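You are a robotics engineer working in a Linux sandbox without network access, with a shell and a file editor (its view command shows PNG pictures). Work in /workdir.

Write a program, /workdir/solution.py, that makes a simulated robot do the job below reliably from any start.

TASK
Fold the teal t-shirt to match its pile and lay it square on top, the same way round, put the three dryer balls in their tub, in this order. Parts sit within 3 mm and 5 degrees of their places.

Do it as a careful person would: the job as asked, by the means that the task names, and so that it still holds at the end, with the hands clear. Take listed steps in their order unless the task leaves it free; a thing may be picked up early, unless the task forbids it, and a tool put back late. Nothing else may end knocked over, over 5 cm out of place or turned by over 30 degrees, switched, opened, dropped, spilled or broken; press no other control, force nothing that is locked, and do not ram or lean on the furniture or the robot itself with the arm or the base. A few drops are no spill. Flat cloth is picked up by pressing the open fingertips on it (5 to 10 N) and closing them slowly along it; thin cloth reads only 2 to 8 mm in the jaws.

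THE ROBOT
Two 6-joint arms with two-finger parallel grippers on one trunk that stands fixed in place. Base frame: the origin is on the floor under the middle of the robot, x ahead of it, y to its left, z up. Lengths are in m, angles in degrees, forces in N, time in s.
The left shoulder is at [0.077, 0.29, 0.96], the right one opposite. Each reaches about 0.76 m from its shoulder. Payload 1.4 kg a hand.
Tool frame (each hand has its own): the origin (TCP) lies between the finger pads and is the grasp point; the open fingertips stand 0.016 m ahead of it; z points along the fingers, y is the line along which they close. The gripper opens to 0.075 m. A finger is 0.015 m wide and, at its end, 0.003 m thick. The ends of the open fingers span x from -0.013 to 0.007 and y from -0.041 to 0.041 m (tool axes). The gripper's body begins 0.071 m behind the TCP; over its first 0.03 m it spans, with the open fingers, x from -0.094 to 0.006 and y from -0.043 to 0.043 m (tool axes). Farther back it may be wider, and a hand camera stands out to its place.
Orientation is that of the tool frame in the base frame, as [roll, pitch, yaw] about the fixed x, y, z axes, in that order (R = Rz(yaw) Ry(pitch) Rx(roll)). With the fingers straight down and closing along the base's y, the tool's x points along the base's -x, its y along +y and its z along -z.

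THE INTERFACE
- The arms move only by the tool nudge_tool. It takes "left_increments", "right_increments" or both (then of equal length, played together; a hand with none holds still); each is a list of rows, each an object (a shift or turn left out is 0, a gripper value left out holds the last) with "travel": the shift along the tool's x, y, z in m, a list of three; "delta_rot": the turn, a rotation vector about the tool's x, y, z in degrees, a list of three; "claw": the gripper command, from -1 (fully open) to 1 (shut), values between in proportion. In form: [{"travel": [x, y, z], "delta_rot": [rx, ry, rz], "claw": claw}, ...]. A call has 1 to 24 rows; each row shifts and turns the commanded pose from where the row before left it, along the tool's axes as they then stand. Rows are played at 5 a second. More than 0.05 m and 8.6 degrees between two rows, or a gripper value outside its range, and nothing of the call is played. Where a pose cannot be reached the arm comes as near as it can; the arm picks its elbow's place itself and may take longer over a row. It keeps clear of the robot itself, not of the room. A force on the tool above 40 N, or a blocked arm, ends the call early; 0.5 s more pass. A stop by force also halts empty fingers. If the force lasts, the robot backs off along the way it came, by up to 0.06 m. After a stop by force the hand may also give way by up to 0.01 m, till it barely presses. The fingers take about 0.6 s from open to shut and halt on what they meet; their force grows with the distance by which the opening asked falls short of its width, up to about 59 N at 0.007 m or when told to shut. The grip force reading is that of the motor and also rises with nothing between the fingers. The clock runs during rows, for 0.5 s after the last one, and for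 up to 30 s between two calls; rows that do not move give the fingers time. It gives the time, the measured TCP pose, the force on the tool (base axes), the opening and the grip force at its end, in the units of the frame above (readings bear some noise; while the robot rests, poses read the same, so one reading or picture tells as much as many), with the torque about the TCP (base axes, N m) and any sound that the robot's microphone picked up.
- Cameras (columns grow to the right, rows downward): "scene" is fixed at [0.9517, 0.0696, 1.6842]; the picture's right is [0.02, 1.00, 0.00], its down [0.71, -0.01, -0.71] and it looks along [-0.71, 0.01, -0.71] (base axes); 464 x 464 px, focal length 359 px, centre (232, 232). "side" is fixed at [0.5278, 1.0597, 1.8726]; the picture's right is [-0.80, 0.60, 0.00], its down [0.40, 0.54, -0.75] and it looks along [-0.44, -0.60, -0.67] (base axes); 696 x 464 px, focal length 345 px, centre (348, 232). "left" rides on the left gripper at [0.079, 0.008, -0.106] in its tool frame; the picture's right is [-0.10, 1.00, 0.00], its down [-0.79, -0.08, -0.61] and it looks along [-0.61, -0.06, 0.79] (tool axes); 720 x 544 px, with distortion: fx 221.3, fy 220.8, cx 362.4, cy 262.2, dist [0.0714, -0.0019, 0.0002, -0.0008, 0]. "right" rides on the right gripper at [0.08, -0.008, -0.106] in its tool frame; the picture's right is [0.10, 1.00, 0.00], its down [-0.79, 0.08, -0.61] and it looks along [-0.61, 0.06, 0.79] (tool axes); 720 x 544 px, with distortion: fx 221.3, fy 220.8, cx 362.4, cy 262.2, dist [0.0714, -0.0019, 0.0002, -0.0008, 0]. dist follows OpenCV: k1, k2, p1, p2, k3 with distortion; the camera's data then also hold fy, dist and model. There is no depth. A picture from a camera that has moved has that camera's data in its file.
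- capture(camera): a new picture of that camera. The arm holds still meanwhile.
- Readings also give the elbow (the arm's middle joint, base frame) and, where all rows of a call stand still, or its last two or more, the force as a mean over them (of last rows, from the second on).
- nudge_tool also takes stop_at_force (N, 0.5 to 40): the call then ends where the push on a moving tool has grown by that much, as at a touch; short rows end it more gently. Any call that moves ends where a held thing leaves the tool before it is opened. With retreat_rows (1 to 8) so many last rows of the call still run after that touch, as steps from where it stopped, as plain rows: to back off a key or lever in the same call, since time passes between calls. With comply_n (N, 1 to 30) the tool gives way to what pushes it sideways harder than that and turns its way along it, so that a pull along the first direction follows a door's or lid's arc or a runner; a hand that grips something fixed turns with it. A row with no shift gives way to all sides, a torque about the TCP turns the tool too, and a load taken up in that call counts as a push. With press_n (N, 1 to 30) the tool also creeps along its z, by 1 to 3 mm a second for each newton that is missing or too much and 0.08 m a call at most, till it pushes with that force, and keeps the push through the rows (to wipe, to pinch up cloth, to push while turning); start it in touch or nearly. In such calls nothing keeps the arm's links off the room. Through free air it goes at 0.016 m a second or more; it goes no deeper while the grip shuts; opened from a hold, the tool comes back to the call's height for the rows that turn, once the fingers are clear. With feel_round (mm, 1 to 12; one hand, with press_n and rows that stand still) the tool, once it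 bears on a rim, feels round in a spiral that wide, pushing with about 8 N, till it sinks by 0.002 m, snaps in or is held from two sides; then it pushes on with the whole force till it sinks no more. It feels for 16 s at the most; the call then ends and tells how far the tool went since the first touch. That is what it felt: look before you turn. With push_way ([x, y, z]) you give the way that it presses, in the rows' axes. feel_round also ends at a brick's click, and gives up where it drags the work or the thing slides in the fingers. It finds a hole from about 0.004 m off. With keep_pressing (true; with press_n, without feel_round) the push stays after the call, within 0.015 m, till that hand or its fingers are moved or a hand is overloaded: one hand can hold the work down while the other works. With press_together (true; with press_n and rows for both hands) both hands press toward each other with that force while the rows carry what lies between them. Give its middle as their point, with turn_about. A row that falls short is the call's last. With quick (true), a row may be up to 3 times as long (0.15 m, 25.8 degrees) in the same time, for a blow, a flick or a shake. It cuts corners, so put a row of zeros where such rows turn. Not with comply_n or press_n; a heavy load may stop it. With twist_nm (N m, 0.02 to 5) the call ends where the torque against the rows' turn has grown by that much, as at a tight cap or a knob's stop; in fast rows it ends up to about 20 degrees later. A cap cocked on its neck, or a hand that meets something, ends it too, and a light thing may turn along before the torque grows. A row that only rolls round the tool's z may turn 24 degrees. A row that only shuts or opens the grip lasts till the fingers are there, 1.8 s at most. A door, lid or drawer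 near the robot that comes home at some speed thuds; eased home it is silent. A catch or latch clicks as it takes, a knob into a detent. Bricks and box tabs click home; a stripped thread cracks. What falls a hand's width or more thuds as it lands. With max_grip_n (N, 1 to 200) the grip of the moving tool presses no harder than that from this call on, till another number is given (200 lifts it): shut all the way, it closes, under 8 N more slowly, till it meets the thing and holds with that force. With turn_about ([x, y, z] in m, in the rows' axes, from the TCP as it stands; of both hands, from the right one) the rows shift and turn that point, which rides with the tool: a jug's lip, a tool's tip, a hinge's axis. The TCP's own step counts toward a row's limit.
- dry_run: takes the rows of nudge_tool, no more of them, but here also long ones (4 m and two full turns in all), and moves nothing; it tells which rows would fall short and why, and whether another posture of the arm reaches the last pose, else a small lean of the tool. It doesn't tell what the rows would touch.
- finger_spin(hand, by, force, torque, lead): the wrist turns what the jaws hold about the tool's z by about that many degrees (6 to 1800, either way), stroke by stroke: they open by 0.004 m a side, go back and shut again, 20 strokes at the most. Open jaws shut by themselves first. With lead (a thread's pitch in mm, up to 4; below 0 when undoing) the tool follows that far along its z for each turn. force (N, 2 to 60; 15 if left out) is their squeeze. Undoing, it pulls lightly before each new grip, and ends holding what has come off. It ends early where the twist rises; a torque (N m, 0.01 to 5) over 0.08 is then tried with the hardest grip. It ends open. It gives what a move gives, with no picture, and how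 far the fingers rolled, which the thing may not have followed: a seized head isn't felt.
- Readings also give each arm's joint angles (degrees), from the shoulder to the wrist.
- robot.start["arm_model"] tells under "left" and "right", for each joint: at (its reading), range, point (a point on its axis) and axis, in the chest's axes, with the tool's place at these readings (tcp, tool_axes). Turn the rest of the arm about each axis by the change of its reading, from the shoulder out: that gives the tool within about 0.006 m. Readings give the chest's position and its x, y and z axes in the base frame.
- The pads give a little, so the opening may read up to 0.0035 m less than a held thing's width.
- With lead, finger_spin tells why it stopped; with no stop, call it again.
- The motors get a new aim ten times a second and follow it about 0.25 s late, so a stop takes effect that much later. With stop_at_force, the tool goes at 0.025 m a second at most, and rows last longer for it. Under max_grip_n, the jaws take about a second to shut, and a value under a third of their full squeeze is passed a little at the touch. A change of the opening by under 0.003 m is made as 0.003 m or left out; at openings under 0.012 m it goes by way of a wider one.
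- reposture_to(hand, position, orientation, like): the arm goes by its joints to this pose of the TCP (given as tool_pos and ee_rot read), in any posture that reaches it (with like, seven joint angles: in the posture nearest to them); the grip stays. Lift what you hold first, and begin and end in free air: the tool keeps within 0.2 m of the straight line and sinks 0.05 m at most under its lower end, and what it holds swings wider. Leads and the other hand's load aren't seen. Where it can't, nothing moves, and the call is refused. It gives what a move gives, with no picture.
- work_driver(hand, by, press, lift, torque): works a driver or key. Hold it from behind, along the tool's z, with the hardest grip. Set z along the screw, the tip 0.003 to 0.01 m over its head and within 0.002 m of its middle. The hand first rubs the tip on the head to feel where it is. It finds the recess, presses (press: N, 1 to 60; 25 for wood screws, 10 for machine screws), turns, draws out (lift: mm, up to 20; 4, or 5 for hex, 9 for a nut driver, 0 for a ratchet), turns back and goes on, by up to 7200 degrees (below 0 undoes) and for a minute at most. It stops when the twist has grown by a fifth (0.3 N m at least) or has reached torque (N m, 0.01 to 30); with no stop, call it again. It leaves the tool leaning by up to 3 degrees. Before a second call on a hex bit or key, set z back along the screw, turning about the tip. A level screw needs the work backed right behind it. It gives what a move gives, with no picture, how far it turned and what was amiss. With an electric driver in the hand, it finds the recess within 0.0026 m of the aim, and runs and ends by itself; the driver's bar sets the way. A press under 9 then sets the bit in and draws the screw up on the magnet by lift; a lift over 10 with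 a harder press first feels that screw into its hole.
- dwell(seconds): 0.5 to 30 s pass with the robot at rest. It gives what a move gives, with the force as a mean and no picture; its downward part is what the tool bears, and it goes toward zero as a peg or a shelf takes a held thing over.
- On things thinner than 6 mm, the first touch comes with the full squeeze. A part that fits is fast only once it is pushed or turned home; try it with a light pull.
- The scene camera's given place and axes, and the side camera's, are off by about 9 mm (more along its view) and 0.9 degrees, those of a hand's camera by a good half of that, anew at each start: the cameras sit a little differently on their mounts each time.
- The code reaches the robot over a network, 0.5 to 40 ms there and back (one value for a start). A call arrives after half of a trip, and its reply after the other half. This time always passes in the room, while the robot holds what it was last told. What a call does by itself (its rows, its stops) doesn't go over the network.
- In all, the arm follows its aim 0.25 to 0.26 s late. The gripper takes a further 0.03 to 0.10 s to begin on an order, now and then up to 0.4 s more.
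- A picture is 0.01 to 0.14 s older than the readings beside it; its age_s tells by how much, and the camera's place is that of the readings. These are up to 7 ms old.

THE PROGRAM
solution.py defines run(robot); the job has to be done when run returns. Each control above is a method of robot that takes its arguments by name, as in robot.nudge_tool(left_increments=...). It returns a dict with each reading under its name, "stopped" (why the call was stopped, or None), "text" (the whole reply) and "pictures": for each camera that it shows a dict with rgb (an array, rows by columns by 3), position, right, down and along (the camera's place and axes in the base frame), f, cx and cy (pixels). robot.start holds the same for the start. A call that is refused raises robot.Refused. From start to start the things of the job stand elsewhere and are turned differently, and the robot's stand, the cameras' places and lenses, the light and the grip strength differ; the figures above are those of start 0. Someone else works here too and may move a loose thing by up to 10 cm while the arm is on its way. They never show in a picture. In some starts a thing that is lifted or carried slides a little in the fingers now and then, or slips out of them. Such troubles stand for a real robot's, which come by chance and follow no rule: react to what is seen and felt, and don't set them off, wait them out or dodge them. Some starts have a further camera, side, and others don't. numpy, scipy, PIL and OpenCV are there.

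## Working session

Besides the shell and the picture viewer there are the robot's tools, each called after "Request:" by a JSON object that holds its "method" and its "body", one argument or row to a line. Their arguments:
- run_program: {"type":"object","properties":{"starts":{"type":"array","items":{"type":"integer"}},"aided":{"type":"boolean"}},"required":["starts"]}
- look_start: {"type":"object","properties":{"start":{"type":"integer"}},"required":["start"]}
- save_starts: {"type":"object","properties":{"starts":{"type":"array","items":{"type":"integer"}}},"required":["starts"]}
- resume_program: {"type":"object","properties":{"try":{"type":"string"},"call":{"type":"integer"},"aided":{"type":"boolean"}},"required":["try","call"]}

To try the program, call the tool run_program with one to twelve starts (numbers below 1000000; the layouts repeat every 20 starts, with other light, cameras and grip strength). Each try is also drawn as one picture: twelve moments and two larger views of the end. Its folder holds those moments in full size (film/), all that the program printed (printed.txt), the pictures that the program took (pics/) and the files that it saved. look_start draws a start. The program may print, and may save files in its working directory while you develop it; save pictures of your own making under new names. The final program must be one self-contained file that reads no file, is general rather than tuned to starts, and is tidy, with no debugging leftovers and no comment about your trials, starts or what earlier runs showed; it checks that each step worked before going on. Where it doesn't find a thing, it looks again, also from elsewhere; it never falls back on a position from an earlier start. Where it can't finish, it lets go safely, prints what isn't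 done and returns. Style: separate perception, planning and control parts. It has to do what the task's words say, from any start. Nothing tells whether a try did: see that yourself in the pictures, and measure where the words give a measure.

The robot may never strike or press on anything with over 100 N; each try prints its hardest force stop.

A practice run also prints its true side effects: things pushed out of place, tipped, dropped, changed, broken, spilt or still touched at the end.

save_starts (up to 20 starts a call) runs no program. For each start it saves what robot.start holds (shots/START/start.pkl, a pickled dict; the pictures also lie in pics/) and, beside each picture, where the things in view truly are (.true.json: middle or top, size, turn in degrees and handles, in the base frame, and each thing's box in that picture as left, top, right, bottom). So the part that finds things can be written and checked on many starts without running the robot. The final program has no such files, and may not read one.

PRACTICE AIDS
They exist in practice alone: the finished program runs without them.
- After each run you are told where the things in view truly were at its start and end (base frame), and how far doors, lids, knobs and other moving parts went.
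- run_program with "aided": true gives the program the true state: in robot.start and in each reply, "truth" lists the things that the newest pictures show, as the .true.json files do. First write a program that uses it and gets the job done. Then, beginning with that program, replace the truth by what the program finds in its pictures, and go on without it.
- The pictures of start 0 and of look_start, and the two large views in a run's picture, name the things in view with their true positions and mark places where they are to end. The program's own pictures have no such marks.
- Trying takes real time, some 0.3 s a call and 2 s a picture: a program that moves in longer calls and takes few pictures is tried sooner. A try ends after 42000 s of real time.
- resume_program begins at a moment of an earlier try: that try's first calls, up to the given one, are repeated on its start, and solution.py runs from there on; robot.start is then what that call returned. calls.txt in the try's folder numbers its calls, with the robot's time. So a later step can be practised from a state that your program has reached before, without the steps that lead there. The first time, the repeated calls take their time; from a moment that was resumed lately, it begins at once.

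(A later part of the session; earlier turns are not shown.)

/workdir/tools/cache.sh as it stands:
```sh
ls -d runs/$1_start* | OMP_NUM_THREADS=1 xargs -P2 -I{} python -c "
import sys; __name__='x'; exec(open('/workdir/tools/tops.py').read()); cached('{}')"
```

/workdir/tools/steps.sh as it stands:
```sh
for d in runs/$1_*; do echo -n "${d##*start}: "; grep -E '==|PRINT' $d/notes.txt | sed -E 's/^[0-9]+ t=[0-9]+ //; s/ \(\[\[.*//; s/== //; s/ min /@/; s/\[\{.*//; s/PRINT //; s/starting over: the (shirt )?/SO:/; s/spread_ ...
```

Request:
{"method": "run_program", "body": {
  "starts": [124,125,126,127,128,129,130,131,132,133,134,135],
  "aided": true
}}

```text
start 124: the program ran to its end; ended at 358 s after 396 calls; force stops 0; side effects: none; picture: runs/023_start124/film.png
truly, at the start (base frame, m): teal t-shirt middle [0.421, 0.2, 0.775], its own corners (two of the hem, then the upper outer ends) [[0.502, 0.195, 0.742], [0.426, 0.177, 0.741], [0.404, 0.298, 0.741], [0.482, 0.127, 0.743]], the middle of its top edge [0.33, 0.253, 0.741], 17% lying open; dryer ball middle [0.55, -0.11, 0.773], turned -90.0 degrees; dryer ball middle [0.535, -0.19, 0.773], turned -50.0 degrees; dryer ball middle [0.47, -0.13, 0.773], turned -10.0 degrees; folded teal t-shirt middle [0.368, -0.387, 0.771], turned -88.0 degrees; folded teal t-shirt middle [0.378, -0.394, 0.75], turned -91.0 degrees
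truly, at the end (base frame, m): teal t-shirt middle [0.361, -0.383, 0.794], its own corners (two of the hem, then the upper outer ends) [[0.483, -0.364, 0.797], [0.49, -0.441, 0.793], [0.366, -0.357, 0.787], [0.395, -0.401, 0.796]], the middle of its top edge [0.472, -0.411, 0.794], 29% lying open; dryer ball middle [0.713, -0.115, 0.777], turned -80.0 degrees; dryer ball middle [0.661, -0.191, 0.778], turned -50.0 degrees; dryer ball middle [0.707, -0.166, 0.777], turned -125.0 degrees; folded teal t-shirt middle [0.368, -0.387, 0.771], turned -88.0 degrees; folded teal t-shirt middle [0.378, -0.394, 0.75], turned -91.0 degrees
min 169

start 125: the program ran to its end; ended at 445 s after 511 calls; force stops 0; side effects: none; picture: runs/023_start125/film.png
truly, at the start (base frame, m): teal t-shirt middle [0.42, 0.22, 0.777], its own corners (two of the hem, then the upper outer ends) [[0.408, 0.287, 0.742], [0.438, 0.243, 0.742], [0.427, 0.111, 0.741], [0.357, 0.233, 0.745]], the middle of its top edge [0.414, 0.19, 0.803], 16% lying open; dryer ball middle [0.55, -0.11, 0.773], turned -90.0 degrees; dryer ball middle [0.535, -0.19, 0.773], turned -50.0 degrees; dryer ball middle [0.47, -0.13, 0.773], turned -10.0 degrees; folded teal t-shirt middle [0.409, -0.387, 0.771], turned -82.0 degrees; folded teal t-shirt middle [0.423, -0.388, 0.75], turned -84.0 degrees
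truly, at the end (base frame, m): teal t-shirt middle [0.551, 0.254, 0.746], its own corners (two of the hem, then the upper outer ends) [[0.566, 0.481, 0.742], [0.6, 0.428, 0.746], [0.656, 0.048, 0.753], [0.294, 0.267, 0.749]], the middle of its top edge [0.471, 0.058, 0.742], 76% lying open; dryer ball middle [0.55, -0.11, 0.773], turned -90.0 degrees; dryer ball middle [0.535, -0.19, 0.773], turned -50.0 degrees; dryer ball middle [0.47, -0.13, 0.773], turned -10.0 degrees; folded teal t-shirt middle [0.409, -0.387, 0.771], turned -82.0 degrees; folded teal t-shirt middle [0.423, -0.388, 0.75], turned -84.0 degrees
late
min 229

start 126: the program ran to its end; ended at 381 s after 416 calls; force stops 0; side effects: none; picture: runs/023_start126/film.png
truly, at the start (base frame, m): teal t-shirt middle [0.421, 0.2, 0.775], its own corners (two of the hem, then the upper outer ends) [[0.502, 0.195, 0.742], [0.426, 0.177, 0.741], [0.404, 0.298, 0.741], [0.482, 0.127, 0.743]], the middle of its top edge [0.33, 0.253, 0.741], 17% lying open; dryer ball middle [0.55, -0.11, 0.773], turned -90.0 degrees; dryer ball middle [0.535, -0.19, 0.773], turned -50.0 degrees; dryer ball middle [0.47, -0.13, 0.773], turned -10.0 degrees; folded teal t-shirt middle [0.411, -0.371, 0.771], turned -91.0 degrees; folded teal t-shirt middle [0.42, -0.381, 0.75], turned -94.0 degrees
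truly, at the end (base frame, m): teal t-shirt middle [0.525, 0.263, 0.745], its own corners (two of the hem, then the upper outer ends) [[0.269, 0.118, 0.742], [0.294, 0.453, 0.742], [0.655, 0.504, 0.754], [0.621, 0.003, 0.743]], the middle of its top edge [0.619, 0.247, 0.748], 83% lying open; dryer ball middle [0.55, -0.11, 0.773], turned -90.0 degrees; dryer ball middle [0.535, -0.19, 0.773], turned -50.0 degrees; dryer ball middle [0.47, -0.13, 0.773], turned -10.0 degrees; folded teal t-shirt middle [0.411, -0.371, 0.771], turned -91.0 degrees; folded teal t-shirt middle [0.42, -0.381, 0.75], turned -94.0 degrees
late
min 223

start 127: the program ran to its end; ended at 350 s after 387 calls; force stops 0; side effects: none; picture: runs/023_start127/film.png
truly, at the start (base frame, m): teal t-shirt middle [0.421, 0.2, 0.775], its own corners (two of the hem, then the upper outer ends) [[0.502, 0.195, 0.742], [0.426, 0.177, 0.741], [0.404, 0.298, 0.741], [0.482, 0.127, 0.743]], the middle of its top edge [0.33, 0.253, 0.741], 17% lying open; dryer ball middle [0.55, -0.11, 0.773], turned -90.0 degrees; dryer ball middle [0.535, -0.19, 0.773], turned -50.0 degrees; dryer ball middle [0.47, -0.13, 0.773], turned -10.0 degrees; folded teal t-shirt middle [0.385, -0.386, 0.771], turned -85.0 degrees; folded teal t-shirt middle [0.399, -0.389, 0.75], turned -88.0 degrees
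truly, at the end (base frame, m): teal t-shirt middle [0.375, -0.381, 0.794], its own corners (two of the hem, then the upper outer ends) [[0.481, -0.361, 0.789], [0.511, -0.448, 0.79], [0.389, -0.365, 0.786], [0.38, -0.412, 0.8]], the middle of its top edge [0.483, -0.341, 0.803], 29% lying open; dryer ball middle [0.708, -0.125, 0.777], turned -84.0 degrees; dryer ball middle [0.643, -0.138, 0.778], turned -58.0 degrees; dryer ball middle [0.65, -0.186, 0.777], turned 0.0 degrees; folded teal t-shirt middle [0.385, -0.386, 0.771], turned -85.0 degrees; folded teal t-shirt middle [0.399, -0.389, 0.75], turned -88.0 degrees
min 179

start 128: the program ran to its end; ended at 469 s after 535 calls; force stops 0; side effects: none; picture: runs/023_start128/film.png
truly, at the start (base frame, m): teal t-shirt middle [0.421, 0.2, 0.775], its own corners (two of the hem, then the upper outer ends) [[0.502, 0.195, 0.742], [0.426, 0.177, 0.741], [0.404, 0.298, 0.741], [0.482, 0.127, 0.743]], the middle of its top edge [0.33, 0.253, 0.741], 17% lying open; dryer ball middle [0.55, -0.11, 0.773], turned -90.0 degrees; dryer ball middle [0.535, -0.19, 0.773], turned -50.0 degrees; dryer ball middle [0.47, -0.13, 0.773], turned -10.0 degrees; folded teal t-shirt middle [0.372, -0.38, 0.771], turned -90.0 degrees; folded teal t-shirt middle [0.382, -0.388, 0.75], turned -92.0 degrees
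truly, at the end (base frame, m): teal t-shirt middle [0.523, 0.268, 0.746], its own corners (two of the hem, then the upper outer ends) [[0.28, 0.429, 0.752], [0.308, 0.093, 0.744], [0.64, 0.027, 0.751], [0.628, 0.5, 0.741]], the middle of its top edge [0.578, 0.292, 0.747], 77% lying open; dryer ball middle [0.55, -0.11, 0.773], turned -90.0 degrees; dryer ball middle [0.535, -0.19, 0.773], turned -50.0 degrees; dryer ball middle [0.47, -0.13, 0.773], turned -10.0 degrees; folded teal t-shirt middle [0.372, -0.38, 0.771], turned -90.0 degrees; folded teal t-shirt middle [0.382, -0.388, 0.75], turned -92.0 degrees
late
min 235

start 129: the program ran to its end; ended at 426 s after 467 calls; force stops 0; side effects: wash tee is still touched; picture: runs/023_start129/film.png
truly, at the start (base frame, m): teal t-shirt middle [0.421, 0.2, 0.775], its own corners (two of the hem, then the upper outer ends) [[0.502, 0.195, 0.742], [0.426, 0.177, 0.741], [0.404, 0.298, 0.741], [0.482, 0.127, 0.743]], the middle of its top edge [0.33, 0.253, 0.741], 17% lying open; dryer ball middle [0.55, -0.11, 0.773], turned -90.0 degrees; dryer ball middle [0.535, -0.19, 0.773], turned -50.0 degrees; dryer ball middle [0.47, -0.13, 0.773], turned -10.0 degrees; folded teal t-shirt middle [0.379, -0.385, 0.771], turned -86.0 degrees; folded teal t-shirt middle [0.392, -0.389, 0.75], turned -88.0 degrees
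truly, at the end (base frame, m): teal t-shirt middle [0.423, 0.203, 0.749], its own corners (two of the hem, then the upper outer ends) [[0.631, 0.29, 0.771], [0.63, 0.07, 0.755], [0.269, 0.04, 0.769], [0.298, 0.218, 0.782]], the middle of its top edge [0.208, 0.224, 0.745], 66% lying open; dryer ball middle [0.55, -0.11, 0.773], turned -90.0 degrees; dryer ball middle [0.535, -0.19, 0.773], turned -50.0 degrees; dryer ball middle [0.47, -0.13, 0.773], turned -10.0 degrees; folded teal t-shirt middle [0.379, -0.385, 0.771], turned -86.0 degrees; folded teal t-shirt middle [0.392, -0.389, 0.75], turned -88.0 degrees
late
min 236

start 130: the program ran to its end; ended at 319 s after 364 calls; force stops 0; side effects: none; picture: runs/023_start130/film.png
truly, at the start (base frame, m): teal t-shirt middle [0.42, 0.22, 0.777], its own corners (two of the hem, then the upper outer ends) [[0.408, 0.287, 0.742], [0.438, 0.243, 0.742], [0.427, 0.111, 0.741], [0.357, 0.233, 0.745]], the middle of its top edge [0.414, 0.19, 0.803], 16% lying open; dryer ball middle [0.55, -0.11, 0.773], turned -90.0 degrees; dryer ball middle [0.535, -0.19, 0.773], turned -50.0 degrees; dryer ball middle [0.47, -0.13, 0.773], turned -10.0 degrees; folded teal t-shirt middle [0.413, -0.38, 0.771], turned -95.0 degrees; folded teal t-shirt middle [0.422, -0.393, 0.75], turned -97.0 degrees
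truly, at the end (base frame, m): teal t-shirt middle [0.397, -0.381, 0.797], its own corners (two of the hem, then the upper outer ends) [[0.5, -0.393, 0.804], [0.497, -0.423, 0.795], [0.416, -0.375, 0.803], [0.44, -0.416, 0.813]], the middle of its top edge [0.51, -0.375, 0.808], 24% lying open; dryer ball middle [0.637, -0.122, 0.778], turned -83.0 degrees; dryer ball middle [0.645, -0.195, 0.777], turned -57.0 degrees; dryer ball middle [0.704, -0.112, 0.776], turned 70.0 degrees; folded teal t-shirt middle [0.413, -0.38, 0.771], turned -95.0 degrees; folded teal t-shirt middle [0.422, -0.393, 0.75], turned -97.0 degrees
min 157

start 131: the program ran to its end; ended at 422 s after 474 calls; force stops 0; side effects: wash tee is still touched; picture: runs/023_start131/film.png
truly, at the start (base frame, m): teal t-shirt middle [0.421, 0.2, 0.775], its own corners (two of the hem, then the upper outer ends) [[0.502, 0.195, 0.742], [0.426, 0.177, 0.741], [0.404, 0.298, 0.741], [0.482, 0.127, 0.743]], the middle of its top edge [0.33, 0.253, 0.741], 17% lying open; dryer ball middle [0.55, -0.11, 0.773], turned -90.0 degrees; dryer ball middle [0.535, -0.19, 0.773], turned -50.0 degrees; dryer ball middle [0.47, -0.13, 0.773], turned -10.0 degrees; folded teal t-shirt middle [0.427, -0.379, 0.771], turned -91.0 degrees; folded teal t-shirt middle [0.436, -0.388, 0.75], turned -94.0 degrees
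truly, at the end (base frame, m): teal t-shirt middle [0.376, 0.287, 0.756], its own corners (two of the hem, then the upper outer ends) [[0.329, 0.33, 0.741], [0.271, 0.06, 0.742], [0.449, 0.169, 0.743], [0.379, 0.553, 0.772]], the middle of its top edge [0.453, 0.36, 0.754], 39% lying open; dryer ball middle [0.55, -0.11, 0.773], turned -90.0 degrees; dryer ball middle [0.535, -0.19, 0.773], turned -50.0 degrees; dryer ball middle [0.47, -0.13, 0.773], turned -10.0 degrees; dryer ball board middle [0.59, -0.15, 0.744], turned -90.0 degrees; ball tub middle [0.675, -0.15, 0.769], turned -90.0 degrees; folded teal t-shirt middle [0.427, -0.379, 0.771], turned -91.0 degrees; folded teal t-shirt middle [0.436, -0.388, 0.75], turned -94.0 degrees
late
min 235

start 132: the program ran to its end; ended at 452 s after 530 calls; force stops 0; side effects: none; picture: runs/023_start132/film.png
truly, at the start (base frame, m): teal t-shirt middle [0.421, 0.2, 0.775], its own corners (two of the hem, then the upper outer ends) [[0.502, 0.195, 0.742], [0.426, 0.177, 0.741], [0.404, 0.298, 0.741], [0.482, 0.127, 0.743]], the middle of its top edge [0.33, 0.253, 0.741], 17% lying open; dryer ball middle [0.55, -0.11, 0.773], turned -90.0 degrees; dryer ball middle [0.535, -0.19, 0.773], turned -50.0 degrees; dryer ball middle [0.47, -0.13, 0.773], turned -10.0 degrees; folded teal t-shirt middle [0.38, -0.377, 0.771], turned -91.0 degrees; folded teal t-shirt middle [0.389, -0.386, 0.75], turned -93.0 degrees
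truly, at the end (base frame, m): teal t-shirt middle [0.527, 0.238, 0.754], its own corners (two of the hem, then the upper outer ends) [[0.568, 0.545, 0.761], [0.518, 0.241, 0.758], [0.565, 0.016, 0.754], [0.451, 0.221, 0.76]], the middle of its top edge [0.5, 0.09, 0.742], 30% lying open; dryer ball middle [0.55, -0.11, 0.773], turned -90.0 degrees; dryer ball middle [0.535, -0.19, 0.773], turned -50.0 degrees; dryer ball middle [0.47, -0.13, 0.773], turned -10.0 degrees; folded teal t-shirt middle [0.38, -0.377, 0.771], turned -91.0 degrees; folded teal t-shirt middle [0.389, -0.386, 0.75], turned -93.0 degrees
late
min 228

start 133: the program ran to its end; ended at 371 s after 411 calls; force stops 0; side effects: none; picture: runs/023_start133/film.png
truly, at the start (base frame, m): teal t-shirt middle [0.439, 0.22, 0.775], its own corners (two of the hem, then the upper outer ends) [[0.358, 0.225, 0.742], [0.434, 0.243, 0.741], [0.456, 0.122, 0.741], [0.378, 0.293, 0.743]], the middle of its top edge [0.53, 0.167, 0.741], 17% lying open; dryer ball middle [0.55, -0.11, 0.773], turned -90.0 degrees; dryer ball middle [0.535, -0.19, 0.773], turned -50.0 degrees; dryer ball middle [0.47, -0.13, 0.773], turned -10.0 degrees; folded teal t-shirt middle [0.385, -0.383, 0.771], turned -84.0 degrees; folded teal t-shirt middle [0.399, -0.385, 0.75], turned -87.0 degrees
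truly, at the end (base frame, m): teal t-shirt middle [0.399, 0.118, 0.778], its own corners (two of the hem, then the upper outer ends) [[0.363, 0.115, 0.741], [0.376, 0.055, 0.741], [0.416, 0.056, 0.746], [0.343, 0.216, 0.741]], the middle of its top edge [0.463, 0.125, 0.744], 16% lying open; dryer ball middle [0.55, -0.11, 0.773], turned -90.0 degrees; dryer ball middle [0.535, -0.19, 0.773], turned -50.0 degrees; dryer ball middle [0.47, -0.13, 0.773], turned -10.0 degrees; dryer ball board middle [0.59, -0.15, 0.744], turned -90.0 degrees; ball tub middle [0.675, -0.15, 0.769], turned -90.0 degrees
late
min 224

start 134: the program ran to its end; ended at 332 s after 376 calls; force stops 0; side effects: none; picture: runs/023_start134/film.png
truly, at the start (base frame, m): teal t-shirt middle [0.44, 0.2, 0.777], its own corners (two of the hem, then the upper outer ends) [[0.452, 0.133, 0.742], [0.422, 0.177, 0.742], [0.433, 0.309, 0.741], [0.503, 0.187, 0.745]], the middle of its top edge [0.446, 0.23, 0.803], 17% lying open; dryer ball middle [0.55, -0.11, 0.773], turned -90.0 degrees; dryer ball middle [0.535, -0.19, 0.773], turned -50.0 degrees; dryer ball middle [0.47, -0.13, 0.773], turned -10.0 degrees; folded teal t-shirt middle [0.404, -0.371, 0.771], turned -88.0 degrees; folded teal t-shirt middle [0.414, -0.377, 0.75], turned -90.0 degrees
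truly, at the end (base frame, m): teal t-shirt middle [0.396, -0.371, 0.796], its own corners (two of the hem, then the upper outer ends) [[0.517, -0.334, 0.789], [0.517, -0.386, 0.785], [0.418, -0.342, 0.792], [0.42, -0.396, 0.8]], the middle of its top edge [0.501, -0.367, 0.805], 25% lying open; dryer ball middle [0.639, -0.119, 0.778], turned -91.0 degrees; dryer ball middle [0.644, -0.191, 0.777], turned -52.0 degrees; dryer ball middle [0.715, -0.184, 0.777], turned 173.0 degrees; folded teal t-shirt middle [0.404, -0.371, 0.771], turned -88.0 degrees; folded teal t-shirt middle [0.414, -0.377, 0.75], turned -90.0 degrees
min 169

start 135: the program ran to its end; ended at 393 s after 429 calls; force stops 0; side effects: none; picture: runs/023_start135/film.png
truly, at the start (base frame, m): teal t-shirt middle [0.44, 0.2, 0.777], its own corners (two of the hem, then the upper outer ends) [[0.452, 0.133, 0.742], [0.422, 0.177, 0.742], [0.433, 0.309, 0.741], [0.503, 0.187, 0.745]], the middle of its top edge [0.446, 0.23, 0.803], 17% lying open; dryer ball middle [0.55, -0.11, 0.773], turned -90.0 degrees; dryer ball middle [0.535, -0.19, 0.773], turned -50.0 degrees; dryer ball middle [0.47, -0.13, 0.773], turned -10.0 degrees; folded teal t-shirt middle [0.385, -0.37, 0.771], turned -92.0 degrees; folded teal t-shirt middle [0.394, -0.38, 0.75], turned -95.0 degrees
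truly, at the end (base frame, m): teal t-shirt middle [0.391, 0.121, 0.777], its own corners (two of the hem, then the upper outer ends) [[0.337, 0.075, 0.741], [0.365, 0.052, 0.743], [0.467, 0.087, 0.741], [0.338, 0.173, 0.741]], the middle of its top edge [0.429, 0.145, 0.755], 17% lying open; dryer ball middle [0.55, -0.11, 0.773], turned -90.0 degrees; dryer ball middle [0.535, -0.19, 0.773], turned -50.0 degrees; dryer ball middle [0.47, -0.13, 0.773], turned -10.0 degrees; dryer ball board middle [0.59, -0.15, 0.744], turned -90.0 degrees; ball tub middle [0.675, -0.15, 0.769], turned -90.0 degrees
late
min 226
```

```bash
cd /workdir; bash tools/cache.sh 023 2>&1 | tail -3; bash tools/steps.sh 023 900
```

```text
124: OPEN@1;sp@55;sp@71;measure@84;sides@85;draw_clear@114;across@119;stack@139;check_stack@162;balls ;Done: the shirt lies on its pile and the balls are in their tub.;

125: OPEN@1;sp@50;sp@66;measure@80;sp@81;SO:would come to lie front up;OPEN@81;sp@122;sp@139;SO:would come to lie front up;OPEN@140;sp@162;sp@172;measure@183;sp@183;SO:would come to lie front up;OPEN@183;sp@203;measure@219;sp@219;sp@229;SO:does not come open;

126: OPEN@1;sp@56;sp@74;measure@87;sides@88;draw_clear@115;across@118;stack@134;check_stack@162;forced fetch;fetch@163;SO:had to be fetched back;OPEN@180;sp@210;sp@222;SO:would come to lie front up;

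127: OPEN@1;sp@54;sp@72;measure@85;sides@86;draw_clear@119;across@121;stack@140;check_stack@172;balls ;Done: the shirt lies on its pile and the balls are in their tub.;

128: OPEN@1;sp@59;sp@74;measure@86;sides@86;draw_clear@114;across@116;stack@133;SO:folded shirt does not match the pile;OPEN@134;sp@165;sp@178;sp: the shirt is no longer where it was seen;sp@179;sp@192;sp@203;SO:would come to lie front up;OPEN@204;sp@224;sp@235;

129: OPEN@1;sp@52;sp@68;measure@82;sides@82;draw_clear@108;across@113;stack@132;check_stack@167;forced fetch;fetch@167;SO:had to be fetched back;OPEN@180;sp@214;sp@224;measure@233;sides@233;

130: OPEN@1;sp@51;sp@65;measure@78;sides@79;draw_clear@105;across@112;stack@122;check_stack@150;balls ;Done: the shirt lies on its pile and the balls are in their tub.;

131: OPEN@1;sp@64;sp@77;SO:would come to lie front up;OPEN@78;sp@105;sp@120;measure@136;sides@137;draw_clear@159;across@162;stack@175;check_stack@196;the shirt stands out 0.021 m beyond the pile;fetch@197;SO:had to be fetched back;OPEN@212;

132: OPEN@1;sp@51;sp@66;measure@78;sp@79;SO:would come to lie front up;OPEN@79;sp@100;sp@116;SO:does not come open;OPEN@117;sp@148;sp@162;measure@172;sp@172;SO:would come to lie front up;OPEN@172;sp@193;sp@207;SO:would come to lie front up;OPEN@207;sp@227;SO:does not come open;

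133: OPEN@1;sp@57;sp@73;SO:would come to lie front up;OPEN@74;sp@101;sp@117;measure@132;sides@132;draw_clear@154;across@158;stack@179;check_stack@210;the shirt stands out 0.024 m beyond the pile;fetch@210;SO:had to be fetched back;

134: OPEN@1;sp@55;sp@72;measure@84;sides@84;draw_clear@108;across@113;stack@138;check_stack@162;balls ;Done: the shirt lies on its pile and the balls are in their tub.;

135: OPEN@1;sp@66;sp@81;SO:would come to lie front up;OPEN@81;sp@107;sp@119;measure@134;sides@135;draw_clear@165;across@168;stack@186;check_stack@212;the shirt stands out 0.038 m beyond the pile;fetch@213;SO:had to be fetched back;
```

```bash
cd /workdir; grep -E "==|held|spread|PRINT|let go|hung" runs/023_start125/notes.txt | cut -c1-260
```

```text
16 t=13 == open_up min 1 ([[408, 287, 742], [438, 243, 742], [427, 111, 741], [357, 233, 745], [414, 190, 803]], 0.86)
29 t=24   held {'left': [0.45, 0.106]} [(0.0018, 4, 0)] ([[408, 287, 742], [438, 243, 742], [430, 96, 750], [357, 233, 745], [412, 184, 796]], 0.856)
38 t=34   let go ([[388, 24, 742], [349, 175, 784], [396, 525, 745], [307, 69, 741], [335, 272, 757]], 0.789)
45 t=40   held {'left': [0.389, 0.023]} [(0.0022, 4, -15)] ([[392, 26, 741], [348, 175, 784], [395, 524, 745], [307, 69, 741], [335, 271, 757]], 0.789)
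57 t=53   held {'right': [0.393, 0.013]} [(0.0024, 6, 0)] ([[407, 535, 759], [439, 271, 741], [445, 33, 752], [323, 297, 746], [359, 84, 742]], 0.783)
67 t=58   hung [0.36, 0.56, 0.34, 0.355, 0.09, None] [0.562, {'right': 2.28, 'left': -12.669}] ([[365, 556, 1162], [372, 319, 951], [416, 22, 1153], [304, 333, 874], [352, 87, 1004]], 1.188)
76 t=67   let go ([[587, 551, 750], [394, 329, 741], [613, 50, 748], [287, 346, 745], [403, 90, 748]], 0.775)
76 t=67 == spread_out min 50 ([[587, 551, 750], [394, 329, 741], [613, 50, 748], [287, 346, 745], [403, 90, 748]], 0.775)
83 t=72   spread Spread(ov 0.900 dbl 1 o [0.032, 0.184] hd 47 shr 0.93) print 0.0
93 t=82   held {'left': [0.322, 0.276], 'right': [0.583, 0.013]} [(0.0022, 1, -75), (0.0024, 42, -8)] ([[589, 540, 750], [391, 325, 741], [621, 47, 748], [282, 336, 749], [403, 88, 751]], 0.768)
103 t=86   hung [0.412, 0.39, 0.31, 0.455, 0.09, 0.4] [0.405, {'right': -52.803, 'left': -120.247}] ([[364, 444, 826], [364, 131, 827], [380, 61, 1145], [292, 473, 1194], [307, 261, 1205]], 1.23)
112 t=96   let go ([[304, 430, 742], [316, 114, 742], [624, 21, 750], [654, 500, 754], [619, 237, 750]], 0.774)
112 t=96 == spread_out min 66 ([[304, 430, 742], [316, 114, 742], [624, 21, 750], [654, 500, 754], [619, 237, 750]], 0.774)
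119 t=102   spread Spread(ov 0.914 dbl 1 o [0.017, 0.402] hd -0 shr 1.00) print 40.6
129 t=112   held {'left': [0.312, 0.437], 'right': [0.33, 0.126]} [(0.0022, 2, 37), (0.0026, 7, -233)] ([[309, 429, 741], [329, 116, 748], [612, 26, 751], [653, 501, 754], [617, 239, 750]], 0.774)
139 t=117   hung [0.47, 0.335, 0.27, 0.4, 0.012, 0.0] [0.327, {'right': -234.289, 'left': 35.578}] ([[355, 438, 1278], [351, 100, 1270], [332, 106, 938], [342, 443, 927], [369, 276, 832]], 1.295)
148 t=127   let go ([[613, 377, 758], [613, 52, 759], [313, -14, 750], [282, 384, 761], [200, 201, 730]], 0.773)
148 t=127 == measure min 80 ([[613, 377, 758], [613, 52, 759], [313, -14, 750], [282, 384, 761], [200, 201, 730]], 0.773)
155 t=133   spread Spread(ov 0.909 dbl 0 o [0.002, 0.485] hd 179 shr 0.96) print 24.7
155 t=133 == spread_out min 81 ([[613, 377, 758], [613, 52, 759], [313, -14, 750], [282, 384, 761], [200, 201, 730]], 0.773)
155 t=133   spread Spread(ov 0.929 dbl 0 o [0.003, -0.001] hd 0 shr 0.95) print 24.7
155 t=133 PRINT starting over: the shirt would come to lie front up
155 t=133 == open_up min 81 ([[613, 377, 758], [613, 52, 759], [313, -14, 750], [282, 384, 761], [200, 201, 730]], 0.773)
162 t=141   held {'left': [0.624, 0.043]} [(0.0015, 44, 1)] ([[613, 376, 758], [608, 51, 751], [313, -14, 750], [282, 384, 761], [200, 201, 730]], 0.773)
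180 t=152   let go ([[338, 296, 742], [379, 548, 745], [393, 260, 741], [213, 110, 671], [339, 86, 753]], 0.789)
188 t=160   held {'left': [0.259, 0.055]} [(0.0022, 1, -38)] ([[337, 296, 742], [380, 546, 745], [392, 257, 741], [220, 99, 678], [330, 81, 753]], 0.788)
197 t=170   let go ([[406, 152, 762], [522, 141, 749], [303, 214, 741], [326, 482, 741], [329, 454, 753]], 0.799)
204 t=177   held {'left': [0.508, 0.138]} [(0.0031, 7, 30)] ([[408, 152, 759], [518, 149, 747], [304, 214, 741], [326, 482, 741], [329, 454, 753]], 0.796)
217 t=191   held {'right': [0.366, 0.022]} [(0.0022, 3, -7)] ([[419, 315, 742], [416, 536, 759], [366, 297, 741], [362, 24, 754], [279, 149, 754]], 0.802)
227 t=195   hung [0.36, 0.56, 0.34, 0.355, 0.09, None] [0.538, {'right': -2.513, 'left': 34.838}] ([[412, 334, 965], [369, 562, 1171], [369, 398, 841], [358, 10, 1173], [380, 136, 949]], 1.18)
236 t=205   let go ([[409, 341, 742], [593, 562, 753], [259, 388, 741], [578, 26, 767], [384, 129, 742]], 0.771)
236 t=205 == spread_out min 122 ([[409, 341, 742], [593, 562, 753], [259, 388, 741], [578, 26, 767], [384, 129, 742]], 0.771)
243 t=210   spread Spread(ov 0.931 dbl 1 o [0.054, 0.198] hd 44 shr 1.00) print 49.9
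253 t=220   held {'left': [0.289, 0.317], 'right': [0.564, 0.057]} [(0.0022, 1, -75), (0.0035, 43, 0)] ([[408, 339, 742], [587, 562, 753], [255, 379, 743], [594, 51, 771], [388, 127, 742]], 0.776)
259 t=223   hung [0.412, 0.39, 0.31, 0.455, 0.09, 0.4] [0.393, {'right': -48.062, 'left': -123.229}] ([[327, 122, 831], [324, 450, 826], [303, 503, 1190], [369, 59, 1215], [314, 263, 1180]], 1.228)
268 t=233   let go ([[319, 79, 742], [299, 412, 752], [642, 502, 754], [709, 36, 745], [618, 244, 746]], 0.771)
268 t=233 == spread_out min 139 ([[319, 79, 742], [299, 412, 752], [642, 502, 754], [709, 36, 745], [618, 244, 746]], 0.771)
275 t=239   spread Spread(ov 0.910 dbl 1 o [0.009, 0.388] hd -3 shr 1.01) print 0.0
275 t=239 PRINT starting over: the shirt would come to lie front up
275 t=239 == open_up min 140 ([[319, 79, 742], [299, 412, 752], [642, 502, 754], [709, 36, 745], [618, 244, 746]], 0.771)
281 t=245   held {'left': [0.332, 0.08]} [(0.0022, 1, -45)] ([[327, 86, 742], [297, 406, 752], [640, 500, 754], [700, 35, 744], [617, 242, 746]], 0.771)
293 t=259   held {'right': [0.34, 0.024]} [(0.0026, 4, -30)] ([[403, 541, 761], [342, 252, 741], [332, 28, 751], [379, 168, 774], [396, 69, 764]], 0.786)
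305 t=264   hung [0.36, 0.56, 0.34, 0.355, 0.09, None] [0.563, {'right': -22.612, 'left': -36.811}] ([[353, 569, 1158], [351, 261, 1030], [355, 0, 1164], [398, 398, 849], [371, 137, 933]], 1.176)
314 t=274   let go ([[567, 559, 754], [454, 260, 747], [569, 3, 758], [295, 406, 749], [369, 139, 742]], 0.771)
314 t=274 == spread_out min 162 ([[567, 559, 754], [454, 260, 747], [569, 3, 758], [295, 406, 749], [369, 139, 742]], 0.771)
321 t=279   spread Spread(ov 0.920 dbl 1 o [0.038, 0.192] hd 38 shr 0.99) print 0.0
332 t=290   held {'left': [0.306, 0.334], 'right': [0.543, 0.037]} [(0.0022, 0, -270), (0.0026, 38, -8)] ([[564, 555, 755], [453, 256, 747], [579, 5, 764], [292, 404, 750], [371, 137, 745]], 0.775)
338 t=293   hung [0.412, 0.39, 0.31, 0.455, 0.09, 0.4] [0.392, {'right': -45.69, 'left': -307.956}] ([[383, 454, 824], [377, 144, 807], [402, 58, 1162], [338, 516, 1201], [295, 268, 1195]], 1.235)
347 t=303   let go ([[297, 434, 748], [288, 95, 742], [670, 5, 746], [658, 503, 743], [606, 250, 746]], 0.768)
347 t=303 == spread_out min 172 ([[297, 434, 748], [288, 95, 742], [670, 5, 746], [658, 503, 743], [606, 250, 746]], 0.768)
354 t=308   spread Spread(ov 0.912 dbl 1 o [-0.008, 0.402] hd 180 shr 1.02) print 50.1
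364 t=318   held {'left': [0.304, 0.435], 'right': [0.303, 0.106]} [(0.0022, 1, 45), (0.0024, 1, -233)] ([[300, 429, 751], [298, 107, 743], [659, 3, 746], [652, 505, 743], [602, 252, 746]], 0.766)
370 t=322   hung [0.47, 0.335, 0.27, 0.4, 0.012, 0.0] [0.336, {'right': -230.779, 'left': 47.028}] ([[346, 437, 1277], [344, 117, 1268], [315, 117, 879], [336, 484, 919], [368, 308, 824]], 1.292)
379 t=331   let go ([[627, 375, 764], [612, 55, 756], [270, -29, 750], [293, 467, 750], [203, 224, 716]], 0.767)
379 t=331 == measure min 183 ([[627, 375, 764], [612, 55, 756], [270, -29, 750], [293, 467, 750], [203, 224, 716]], 0.767)
386 t=337   spread Spread(ov 0.959 dbl 0 o [0.01, 0.478] hd 178 shr 0.98) print 18.7
386 t=337 == spread_out min 183 ([[627, 375, 764], [612, 55, 756], [270, -29, 750], [293, 467, 750], [203, 224, 716]], 0.767)
386 t=337   spread Spread(ov 0.963 dbl 0 o [0.005, -0.011] hd -1 shr 0.98) print 18.7
386 t=337 PRINT starting over: the shirt would come to lie front up
386 t=337 == open_up min 183 ([[627, 375, 764], [612, 55, 756], [270, -29, 750], [293, 467, 750], [203, 224, 716]], 0.767)
393 t=345   held {'left': [0.625, 0.042]} [(0.0018, 46, 1)] ([[638, 362, 764], [612, 38, 744], [271, -32, 750], [305, 463, 750], [204, 220, 722]], 0.764)
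406 t=359   held {'right': [0.287, 0.054]} [(0.0033, 5, 0)] ([[356, 276, 759], [389, 527, 768], [435, 233, 741], [377, 66, 748], [330, 56, 754]], 0.786)
418 t=364   hung [0.36, 0.56, 0.34, 0.355, 0.09, None] [0.535, {'right': 14.976, 'left': 15.969}] ([[356, 345, 899], [345, 545, 1161], [423, 259, 974], [363, 14, 1096], [388, 41, 1158]], 1.186)
427 t=374   let go ([[317, 337, 742], [565, 546, 751], [429, 262, 741], [538, 20, 745], [599, 51, 744]], 0.783)
427 t=374 == spread_out min 203 ([[317, 337, 742], [565, 546, 751], [429, 262, 741], [538, 20, 745], [599, 51, 744]], 0.783)
434 t=380   spread Spread(ov 0.843 dbl 1 o [0.024, 0.2] hd -119 shr 0.85) print 0.0
444 t=389   held {'left': [0.411, 0.246], 'right': [0.554, 0.031]} [(0.0022, 0, -45), (0.0029, 36, -7)] ([[314, 328, 742], [563, 537, 751], [425, 255, 741], [547, 27, 745], [604, 51, 742]], 0.783)
458 t=395   hung [0.47, 0.335, 0.27, 0.4, 0.012, 0.0] [0.319, {'right': -41.593, 'left': -79.19}] ([[307, 408, 1176], [372, 464, 928], [354, 139, 938], [335, 123, 1274], [371, 108, 1222]], 1.29)
467 t=406   let go ([[525, 398, 756], [283, 457, 742], [322, 88, 744], [604, 136, 766], [606, 90, 742]], 0.777)
467 t=406 == measure min 219 ([[525, 398, 756], [283, 457, 742], [322, 88, 744], [604, 136, 766], [606, 90, 742]], 0.777)
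474 t=412   spread Spread(ov 0.722 dbl 0 o [0.01, 0.52] hd 177 shr 0.88) print 41.3
474 t=412 == spread_out min 219 ([[525, 398, 756], [283, 457, 742], [322, 88, 744], [604, 136, 766], [606, 90, 742]], 0.777)
474 t=412   spread Spread(ov 0.820 dbl 1 o [0.006, 0.126] hd -4 shr 1.02) print 41.3
483 t=421   held {'left': [0.386, 0.481], 'right': [0.354, 0.099]} [(0.0024, 1, 15), (0.0029, 5, -22)] ([[515, 408, 756], [287, 468, 742], [334, 96, 751], [609, 141, 768], [606, 90, 742]], 0.776)
491 t=426   hung [0.412, 0.39, 0.31, 0.455, 0.09, 0.4] [0.405, {'right': -17.082, 'left': 20.293}] ([[371, 545, 1064], [348, 450, 1133], [343, 66, 1200], [380, 300, 806], [393, 92, 980]], 1.239)
500 t=435   let go ([[566, 481, 742], [600, 428, 746], [656, 48, 753], [294, 267, 749], [471, 58, 742]], 0.774)
500 t=435 == spread_out min 229 ([[566, 481, 742], [600, 428, 746], [656, 48, 753], [294, 267, 749], [471, 58, 742]], 0.774)
507 t=441   spread Spread(ov 0.930 dbl 1 o [0.111, 0.19] hd 63 shr 1.00) print 0.0
511 t=445 PRINT starting over: the shirt does not come open
```

```bash
cd /workdir; grep -E "==|held|spread|PRINT|let go|hung" runs/023_start132/notes.txt | cut -c1-260; cat tools/tops.py | head -30
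```

```text
16 t=13 == open_up min 1 ([[502, 195, 742], [426, 177, 741], [404, 298, 741], [482, 127, 743], [330, 253, 741]], 0.867)
29 t=24   held {'left': [0.343, 0.266]} [(0.0018, 1, 52)] ([[502, 195, 742], [425, 178, 741], [404, 298, 741], [482, 127, 743], [325, 258, 741]], 0.863)
39 t=35   let go ([[374, 22, 743], [332, 74, 745], [351, 399, 747], [377, 293, 743], [384, 508, 748]], 0.779)
46 t=42   held {'left': [0.369, 0.021]} [(0.0029, 1, -15)] ([[372, 11, 741], [332, 64, 745], [352, 390, 748], [376, 284, 743], [390, 497, 746]], 0.779)
58 t=55   held {'right': [0.441, 0.064]} [(0.0029, 18, 23)] ([[414, 522, 750], [322, 288, 760], [386, 73, 771], [322, 304, 746], [330, 77, 765]], 0.817)
70 t=61   hung [0.36, 0.56, 0.34, 0.355, 0.09, None] [0.512, {'left': -19.194, 'right': 19.078}] ([[371, 528, 1153], [328, 375, 971], [307, 29, 1116], [348, 337, 863], [358, 85, 988]], 1.176)
79 t=70   let go ([[580, 516, 753], [385, 376, 752], [512, 32, 764], [288, 341, 751], [413, 84, 749]], 0.768)
79 t=70 == spread_out min 51 ([[580, 516, 753], [385, 376, 752], [512, 32, 764], [288, 341, 751], [413, 84, 749]], 0.768)
86 t=75   spread Spread(ov 0.915 dbl 1 o [0.018, 0.204] hd 50 shr 1.00) print 0.0
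96 t=85   held {'left': [0.322, 0.269], 'right': [0.603, 0.032]} [(0.0022, 0, -68), (0.0022, 44, 38)] ([[576, 514, 754], [383, 369, 752], [536, 42, 771], [286, 335, 751], [430, 95, 747]], 0.774)
106 t=90   hung [0.412, 0.39, 0.31, 0.455, 0.09, 0.4] [0.382, {'left': -120.413, 'right': -14.855}] ([[354, 444, 820], [400, 116, 825], [400, 84, 1202], [305, 499, 1182], [311, 258, 1182]], 1.225)
115 t=100   let go ([[311, 427, 742], [311, 81, 751], [696, 93, 742], [646, 482, 750], [610, 237, 746]], 0.78)
115 t=100 == spread_out min 66 ([[311, 427, 742], [311, 81, 751], [696, 93, 742], [646, 482, 750], [610, 237, 746]], 0.78)
122 t=106   spread Spread(ov 0.879 dbl 1 o [-0.014, 0.398] hd -177 shr 1.01) print 49.8
131 t=116   held {'left': [0.312, 0.416], 'right': [0.329, 0.098]} [(0.0025, 2, 30), (0.0025, 7, -225)] ([[317, 415, 743], [323, 94, 752], [690, 91, 741], [643, 483, 749], [608, 239, 750]], 0.781)
141 t=121   hung [0.47, 0.335, 0.27, 0.4, 0.012, 0.0] [0.319, {'left': 28.883, 'right': -226.189}] ([[358, 439, 1288], [353, 103, 1251], [377, 125, 877], [333, 470, 952], [360, 334, 830]], 1.299)
150 t=131   let go ([[616, 382, 759], [609, 53, 759], [268, 28, 747], [316, 457, 748], [202, 238, 737]], 0.776)
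150 t=131 == measure min 78 ([[616, 382, 759], [609, 53, 759], [268, 28, 747], [316, 457, 748], [202, 238, 737]], 0.776)
157 t=137   spread Spread(ov 0.879 dbl 0 o [0.012, 0.49] hd 176 shr 0.93) print 21.3
157 t=137 == spread_out min 79 ([[616, 382, 759], [609, 53, 759], [268, 28, 747], [316, 457, 748], [202, 238, 737]], 0.776)
157 t=137   spread Spread(ov 0.894 dbl 0 o [-0.003, 0.003] hd -4 shr 0.93) print 21.3
157 t=137 PRINT starting over: the shirt would come to lie front up
157 t=137 == open_up min 79 ([[616, 382, 759], [609, 53, 759], [268, 28, 747], [316, 457, 748], [202, 238, 737]], 0.776)
164 t=146   held {'left': [0.628, 0.044]} [(0.0022, 45, 8)] ([[620, 367, 757], [625, 42, 757], [273, 24, 747], [332, 461, 747], [210, 229, 741]], 0.775)
177 t=160   held {'right': [0.278, 0.068]} [(0.0022, 5, -15)] ([[309, 255, 750], [403, 534, 773], [424, 295, 741], [206, 97, 705], [400, 107, 742]], 0.795)
189 t=165   hung [0.36, 0.56, 0.34, 0.355, 0.09, None] [0.527, {'left': 23.309, 'right': 0.613}] ([[310, 338, 900], [355, 547, 1175], [423, 306, 907], [336, 4, 1054], [404, 65, 1053]], 1.176)
198 t=174   let go ([[307, 336, 750], [575, 557, 749], [377, 305, 741], [488, 16, 748], [513, 64, 742]], 0.773)
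198 t=174 == spread_out min 100 ([[307, 336, 750], [575, 557, 749], [377, 305, 741], [488, 16, 748], [513, 64, 742]], 0.773)
205 t=180   spread Spread(ov 0.908 dbl 1 o [0.026, 0.233] hd 130 shr 0.93) print 0.0
217 t=191   held {'left': [0.413, 0.199], 'right': [0.601, 0.021]} [(0.0025, 1, -67), (0.0025, 44, 15)] ([[302, 322, 748], [566, 553, 751], [373, 297, 741], [492, 10, 749], [522, 63, 742]], 0.768)
225 t=195   hung [0.447, 0.27, 0.31, 0.455, 0.09, 0.4] [0.255, {'left': -118.361, 'right': -35.536}] ([[285, 396, 1127], [391, 462, 876], [324, 381, 1167], [297, 193, 1193], [322, 225, 1230]], 1.259)
234 t=205   let go ([[524, 402, 775], [384, 452, 756], [581, 364, 752], [579, 188, 748], [623, 215, 758]], 0.788)
234 t=205 == spread_out min 116 ([[524, 402, 775], [384, 452, 756], [581, 364, 752], [579, 188, 748], [623, 215, 758]], 0.788)
241 t=212   spread Spread(ov 0.692 dbl 1 o [-0.004, 0.324] hd 133 shr 0.85) print 0.0
241 t=212 PRINT starting over: the shirt does not come open
241 t=212 == open_up min 117 ([[524, 402, 775], [384, 452, 756], [581, 364, 752], [579, 188, 748], [623, 215, 758]], 0.788)
247 t=218   held {'left': [0.401, 0.452]} [(0.0025, 2, 45)] ([[524, 402, 775], [392, 442, 758], [581, 364, 752], [579, 188, 748], [623, 215, 758]], 0.786)
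257 t=229   let go ([[469, 233, 764], [396, 545, 760], [385, 275, 746], [204, 54, 718], [311, 165, 742]], 0.783)
264 t=236   held {'left': [0.251, 0.047]} [(0.0022, 0, -38)] ([[467, 228, 763], [384, 536, 756], [385, 273, 746], [202, 38, 731], [310, 162, 742]], 0.781)
276 t=249   held {'right': [0.353, 0.072]} [(0.0025, 5, -7)] ([[374, 271, 741], [341, 60, 743], [383, 111, 755], [373, 514, 768], [337, 364, 773]], 0.802)
290 t=255   hung [0.36, 0.56, 0.34, 0.355, 0.09, None] [0.534, {'left': -30.792, 'right': -0.599}] ([[310, 229, 949], [360, 12, 1140], [388, 210, 852], [325, 524, 1152], [406, 463, 987]], 1.176)
299 t=265   let go ([[355, 214, 749], [568, 11, 742], [301, 207, 741], [509, 543, 748], [427, 462, 742]], 0.77)
299 t=265 == spread_out min 148 ([[355, 214, 749], [568, 11, 742], [301, 207, 741], [509, 543, 748], [427, 462, 742]], 0.77)
306 t=270   spread Spread(ov 0.930 dbl 1 o [-0.007, 0.219] hd -48 shr 1.02) print 0.0
320 t=282   held {'left': [0.561, 0.552], 'right': [0.326, 0.271]} [(0.0022, 29, 0), (0.0025, 45, 74)] ([[346, 228, 749], [554, 20, 742], [296, 242, 741], [525, 560, 750], [430, 471, 742]], 0.771)
336 t=290   hung [0.393, 0.45, 0.31, 0.455, 0.09, 0.4] [0.43, {'left': 43.424, 'right': 118.026}] ([[385, 440, 817], [356, 102, 802], [340, 10, 1167], [336, 454, 1198], [301, 282, 1162]], 1.208)
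345 t=300   let go ([[327, 431, 748], [314, 81, 745], [662, -6, 758], [723, 432, 747], [608, 263, 746]], 0.774)
345 t=300 == spread_out min 162 ([[327, 431, 748], [314, 81, 745], [662, -6, 758], [723, 432, 747], [608, 263, 746]], 0.774)
352 t=306   spread Spread(ov 0.902 dbl 1 o [-0.009, 0.378] hd 2 shr 0.99) print 40.7
361 t=315   held {'left': [0.343, 0.428], 'right': [0.333, 0.104]} [(0.0022, 2, 38), (0.0025, 8, -233)] ([[331, 418, 754], [331, 94, 746], [662, -3, 758], [715, 433, 746], [606, 265, 746]], 0.774)
371 t=320   hung [0.47, 0.335, 0.27, 0.4, 0.012, 0.0] [0.327, {'left': 41.84, 'right': -228.476}] ([[341, 429, 1275], [361, 92, 1244], [358, 116, 863], [355, 464, 927], [373, 344, 827]], 1.295)
380 t=330   let go ([[608, 366, 765], [616, 29, 755], [267, -8, 745], [286, 382, 752], [205, 232, 730]], 0.771)
380 t=330 == measure min 172 ([[608, 366, 765], [616, 29, 755], [267, -8, 745], [286, 382, 752], [205, 232, 730]], 0.771)
387 t=336   spread Spread(ov 0.920 dbl 0 o [0.002, 0.473] hd 179 shr 0.99) print 22.8
387 t=336 == spread_out min 172 ([[608, 366, 765], [616, 29, 755], [267, -8, 745], [286, 382, 752], [205, 232, 730]], 0.771)
387 t=336   spread Spread(ov 0.939 dbl 0 o [-0.005, 0.005] hd -2 shr 0.98) print 22.8
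387 t=336 PRINT starting over: the shirt would come to lie front up
387 t=336 == open_up min 172 ([[608, 366, 765], [616, 29, 755], [267, -8, 745], [286, 382, 752], [205, 232, 730]], 0.771)
394 t=345   held {'left': [0.63, 0.02]} [(0.0022, 47, -22)] ([[614, 350, 764], [622, 21, 754], [261, -8, 743], [294, 381, 752], [206, 234, 732]], 0.77)
422 t=360   held {'right': [0.258, 0.066]} [(0.0036, 16, -38)] ([[361, 294, 742], [398, 537, 775], [445, 161, 744], [215, 53, 743], [351, 63, 749]], 0.783)
432 t=365   hung [0.36, 0.56, 0.34, 0.355, 0.09, None] [0.517, {'left': -4.413, 'right': -19.541}] ([[333, 315, 928], [350, 541, 1171], [403, 339, 852], [349, 5, 1130], [389, 87, 983]], 1.175)
441 t=374   let go ([[343, 322, 747], [578, 538, 762], [287, 336, 741], [540, 5, 750], [420, 83, 742]], 0.772)
441 t=374 == spread_out min 193 ([[343, 322, 747], [578, 538, 762], [287, 336, 741], [540, 5, 750], [420, 83, 742]], 0.772)
448 t=380   spread Spread(ov 0.880 dbl 1 o [0.011, 0.199] hd 49 shr 1.02) print 0.0
458 t=389   held {'left': [0.315, 0.261], 'right': [0.601, 0.023]} [(0.0022, 1, -67), (0.0036, 45, 23)] ([[336, 308, 746], [563, 537, 763], [269, 321, 743], [565, 7, 750], [431, 84, 742]], 0.769)
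468 t=394   hung [0.412, 0.39, 0.31, 0.455, 0.09, 0.4] [0.385, {'left': -120.795, 'right': -30.526}] ([[419, 102, 853], [333, 418, 820], [313, 511, 1181], [326, 89, 1228], [308, 260, 1204]], 1.231)
477 t=404   let go ([[345, 53, 742], [288, 377, 748], [642, 494, 754], [716, 111, 761], [617, 246, 751]], 0.781)
477 t=404 == spread_out min 207 ([[345, 53, 742], [288, 377, 748], [642, 494, 754], [716, 111, 761], [617, 246, 751]], 0.781)
484 t=410   spread Spread(ov 0.888 dbl 1 o [0.024, 0.377] hd -11 shr 1.02) print 0.0
484 t=410 PRINT starting over: the shirt would come to lie front up
484 t=410 == open_up min 207 ([[345, 53, 742], [288, 377, 748], [642, 494, 754], [716, 111, 761], [617, 246, 751]], 0.781)
490 t=417   held {'left': [0.358, 0.051]} [(0.0022, 1, -30)] ([[346, 55, 741], [286, 363, 750], [635, 491, 754], [720, 105, 756], [617, 245, 751]], 0.782)
502 t=431   held {'right': [0.291, 0.065]} [(0.0029, 6, -225)] ([[393, 544, 758], [350, 259, 742], [290, 54, 741], [321, 189, 748], [397, 64, 756]], 0.779)
514 t=436   hung [0.36, 0.56, 0.34, 0.355, 0.09, None] [0.523, {'left': -15.298, 'right': -210.179}] ([[351, 551, 1156], [345, 240, 1080], [362, 9, 1142], [335, 222, 1014], [410, 87, 1019]], 1.167)
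523 t=446   let go ([[568, 545, 761], [518, 241, 758], [565, 16, 754], [451, 221, 760], [500, 90, 742]], 0.78)
523 t=446 == spread_out min 227 ([[568, 545, 761], [518, 241, 758], [565, 16, 754], [451, 221, 760], [500, 90, 742]], 0.78)
530 t=452   spread Spread(ov 0.575 dbl 1 o [0.033, 0.212] hd 117 shr 0.85) print 0.0
530 t=452 PRINT starting over: the shirt does not come open
"tops.py out.png ncols scale [step,step] dir [dir..]: every changed look at the shirt, from above, truth marked"
import sys
exec(open('/workdir/tools/offline.py').read())
STEPS=('open_up','lay_flat','draw_up','measure','fold_sides','spread_out','fold_sides','fold_sleeves','fold_hem','draw_clear','fold_across','stack','check_stack','fetch')
def cached(d):
    c='/tmp/vc/'+d.strip('/').replace('/','_')+'.pkl'; os.makedirs('/tmp/vc',exist_ok=True)
    if not os.path.exists(c): pickle.dump([vars(v) for v in views(d,2)],open(c,'wb'))
    V=[]
    for s in pickle.load(open(c,'rb')): v=View.__new__(View); vars(v).update(s); V.append(v)
    return V
def shirt_truth(v):
    t=[x for x in (v.truth or []) if x['name']=='teal t-shirt']; return np.array(t[0]['own_corners']+[t[0]['neck']]) if t else None
def looks(d,hand='left'):
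    V=cached(d); out=[]; last=None
    W=[v for v in V if 'find' in v.stack and v.hand==hand]; i=0
    while i+1<len(W):
        a,b=W[i],W[i+1]
        if b.n-a.n>3: i+=1; continue
        i+=2; P=shirt_truth(b)
        if P is not None and last is not None and abs(P-last).max()<0.004: continue
        last=P; out.append((a,b,P))
    return out
def top(vs,P,g,h=0.744):
    im=show(from_above(vs,g,h)[0])
    if P is not None:
        for p,s in zip(P,'HHSSN'):
            r,c=np.array(g.shape)-1-g.cell(p); cv2.circle(im,(int(c),int(r)),2,(0,0,255),-1); cv2.putText(im,s,(int(c)+3,int(r)-3),0,0.4,(0,0,255),1)
    return im
if __name__=='__main__':
    g=Grid((0.14,-0.12),(0.74,0.62),0.002); ims=[]; L=[]; A=sys.argv[4:]; want=None
```

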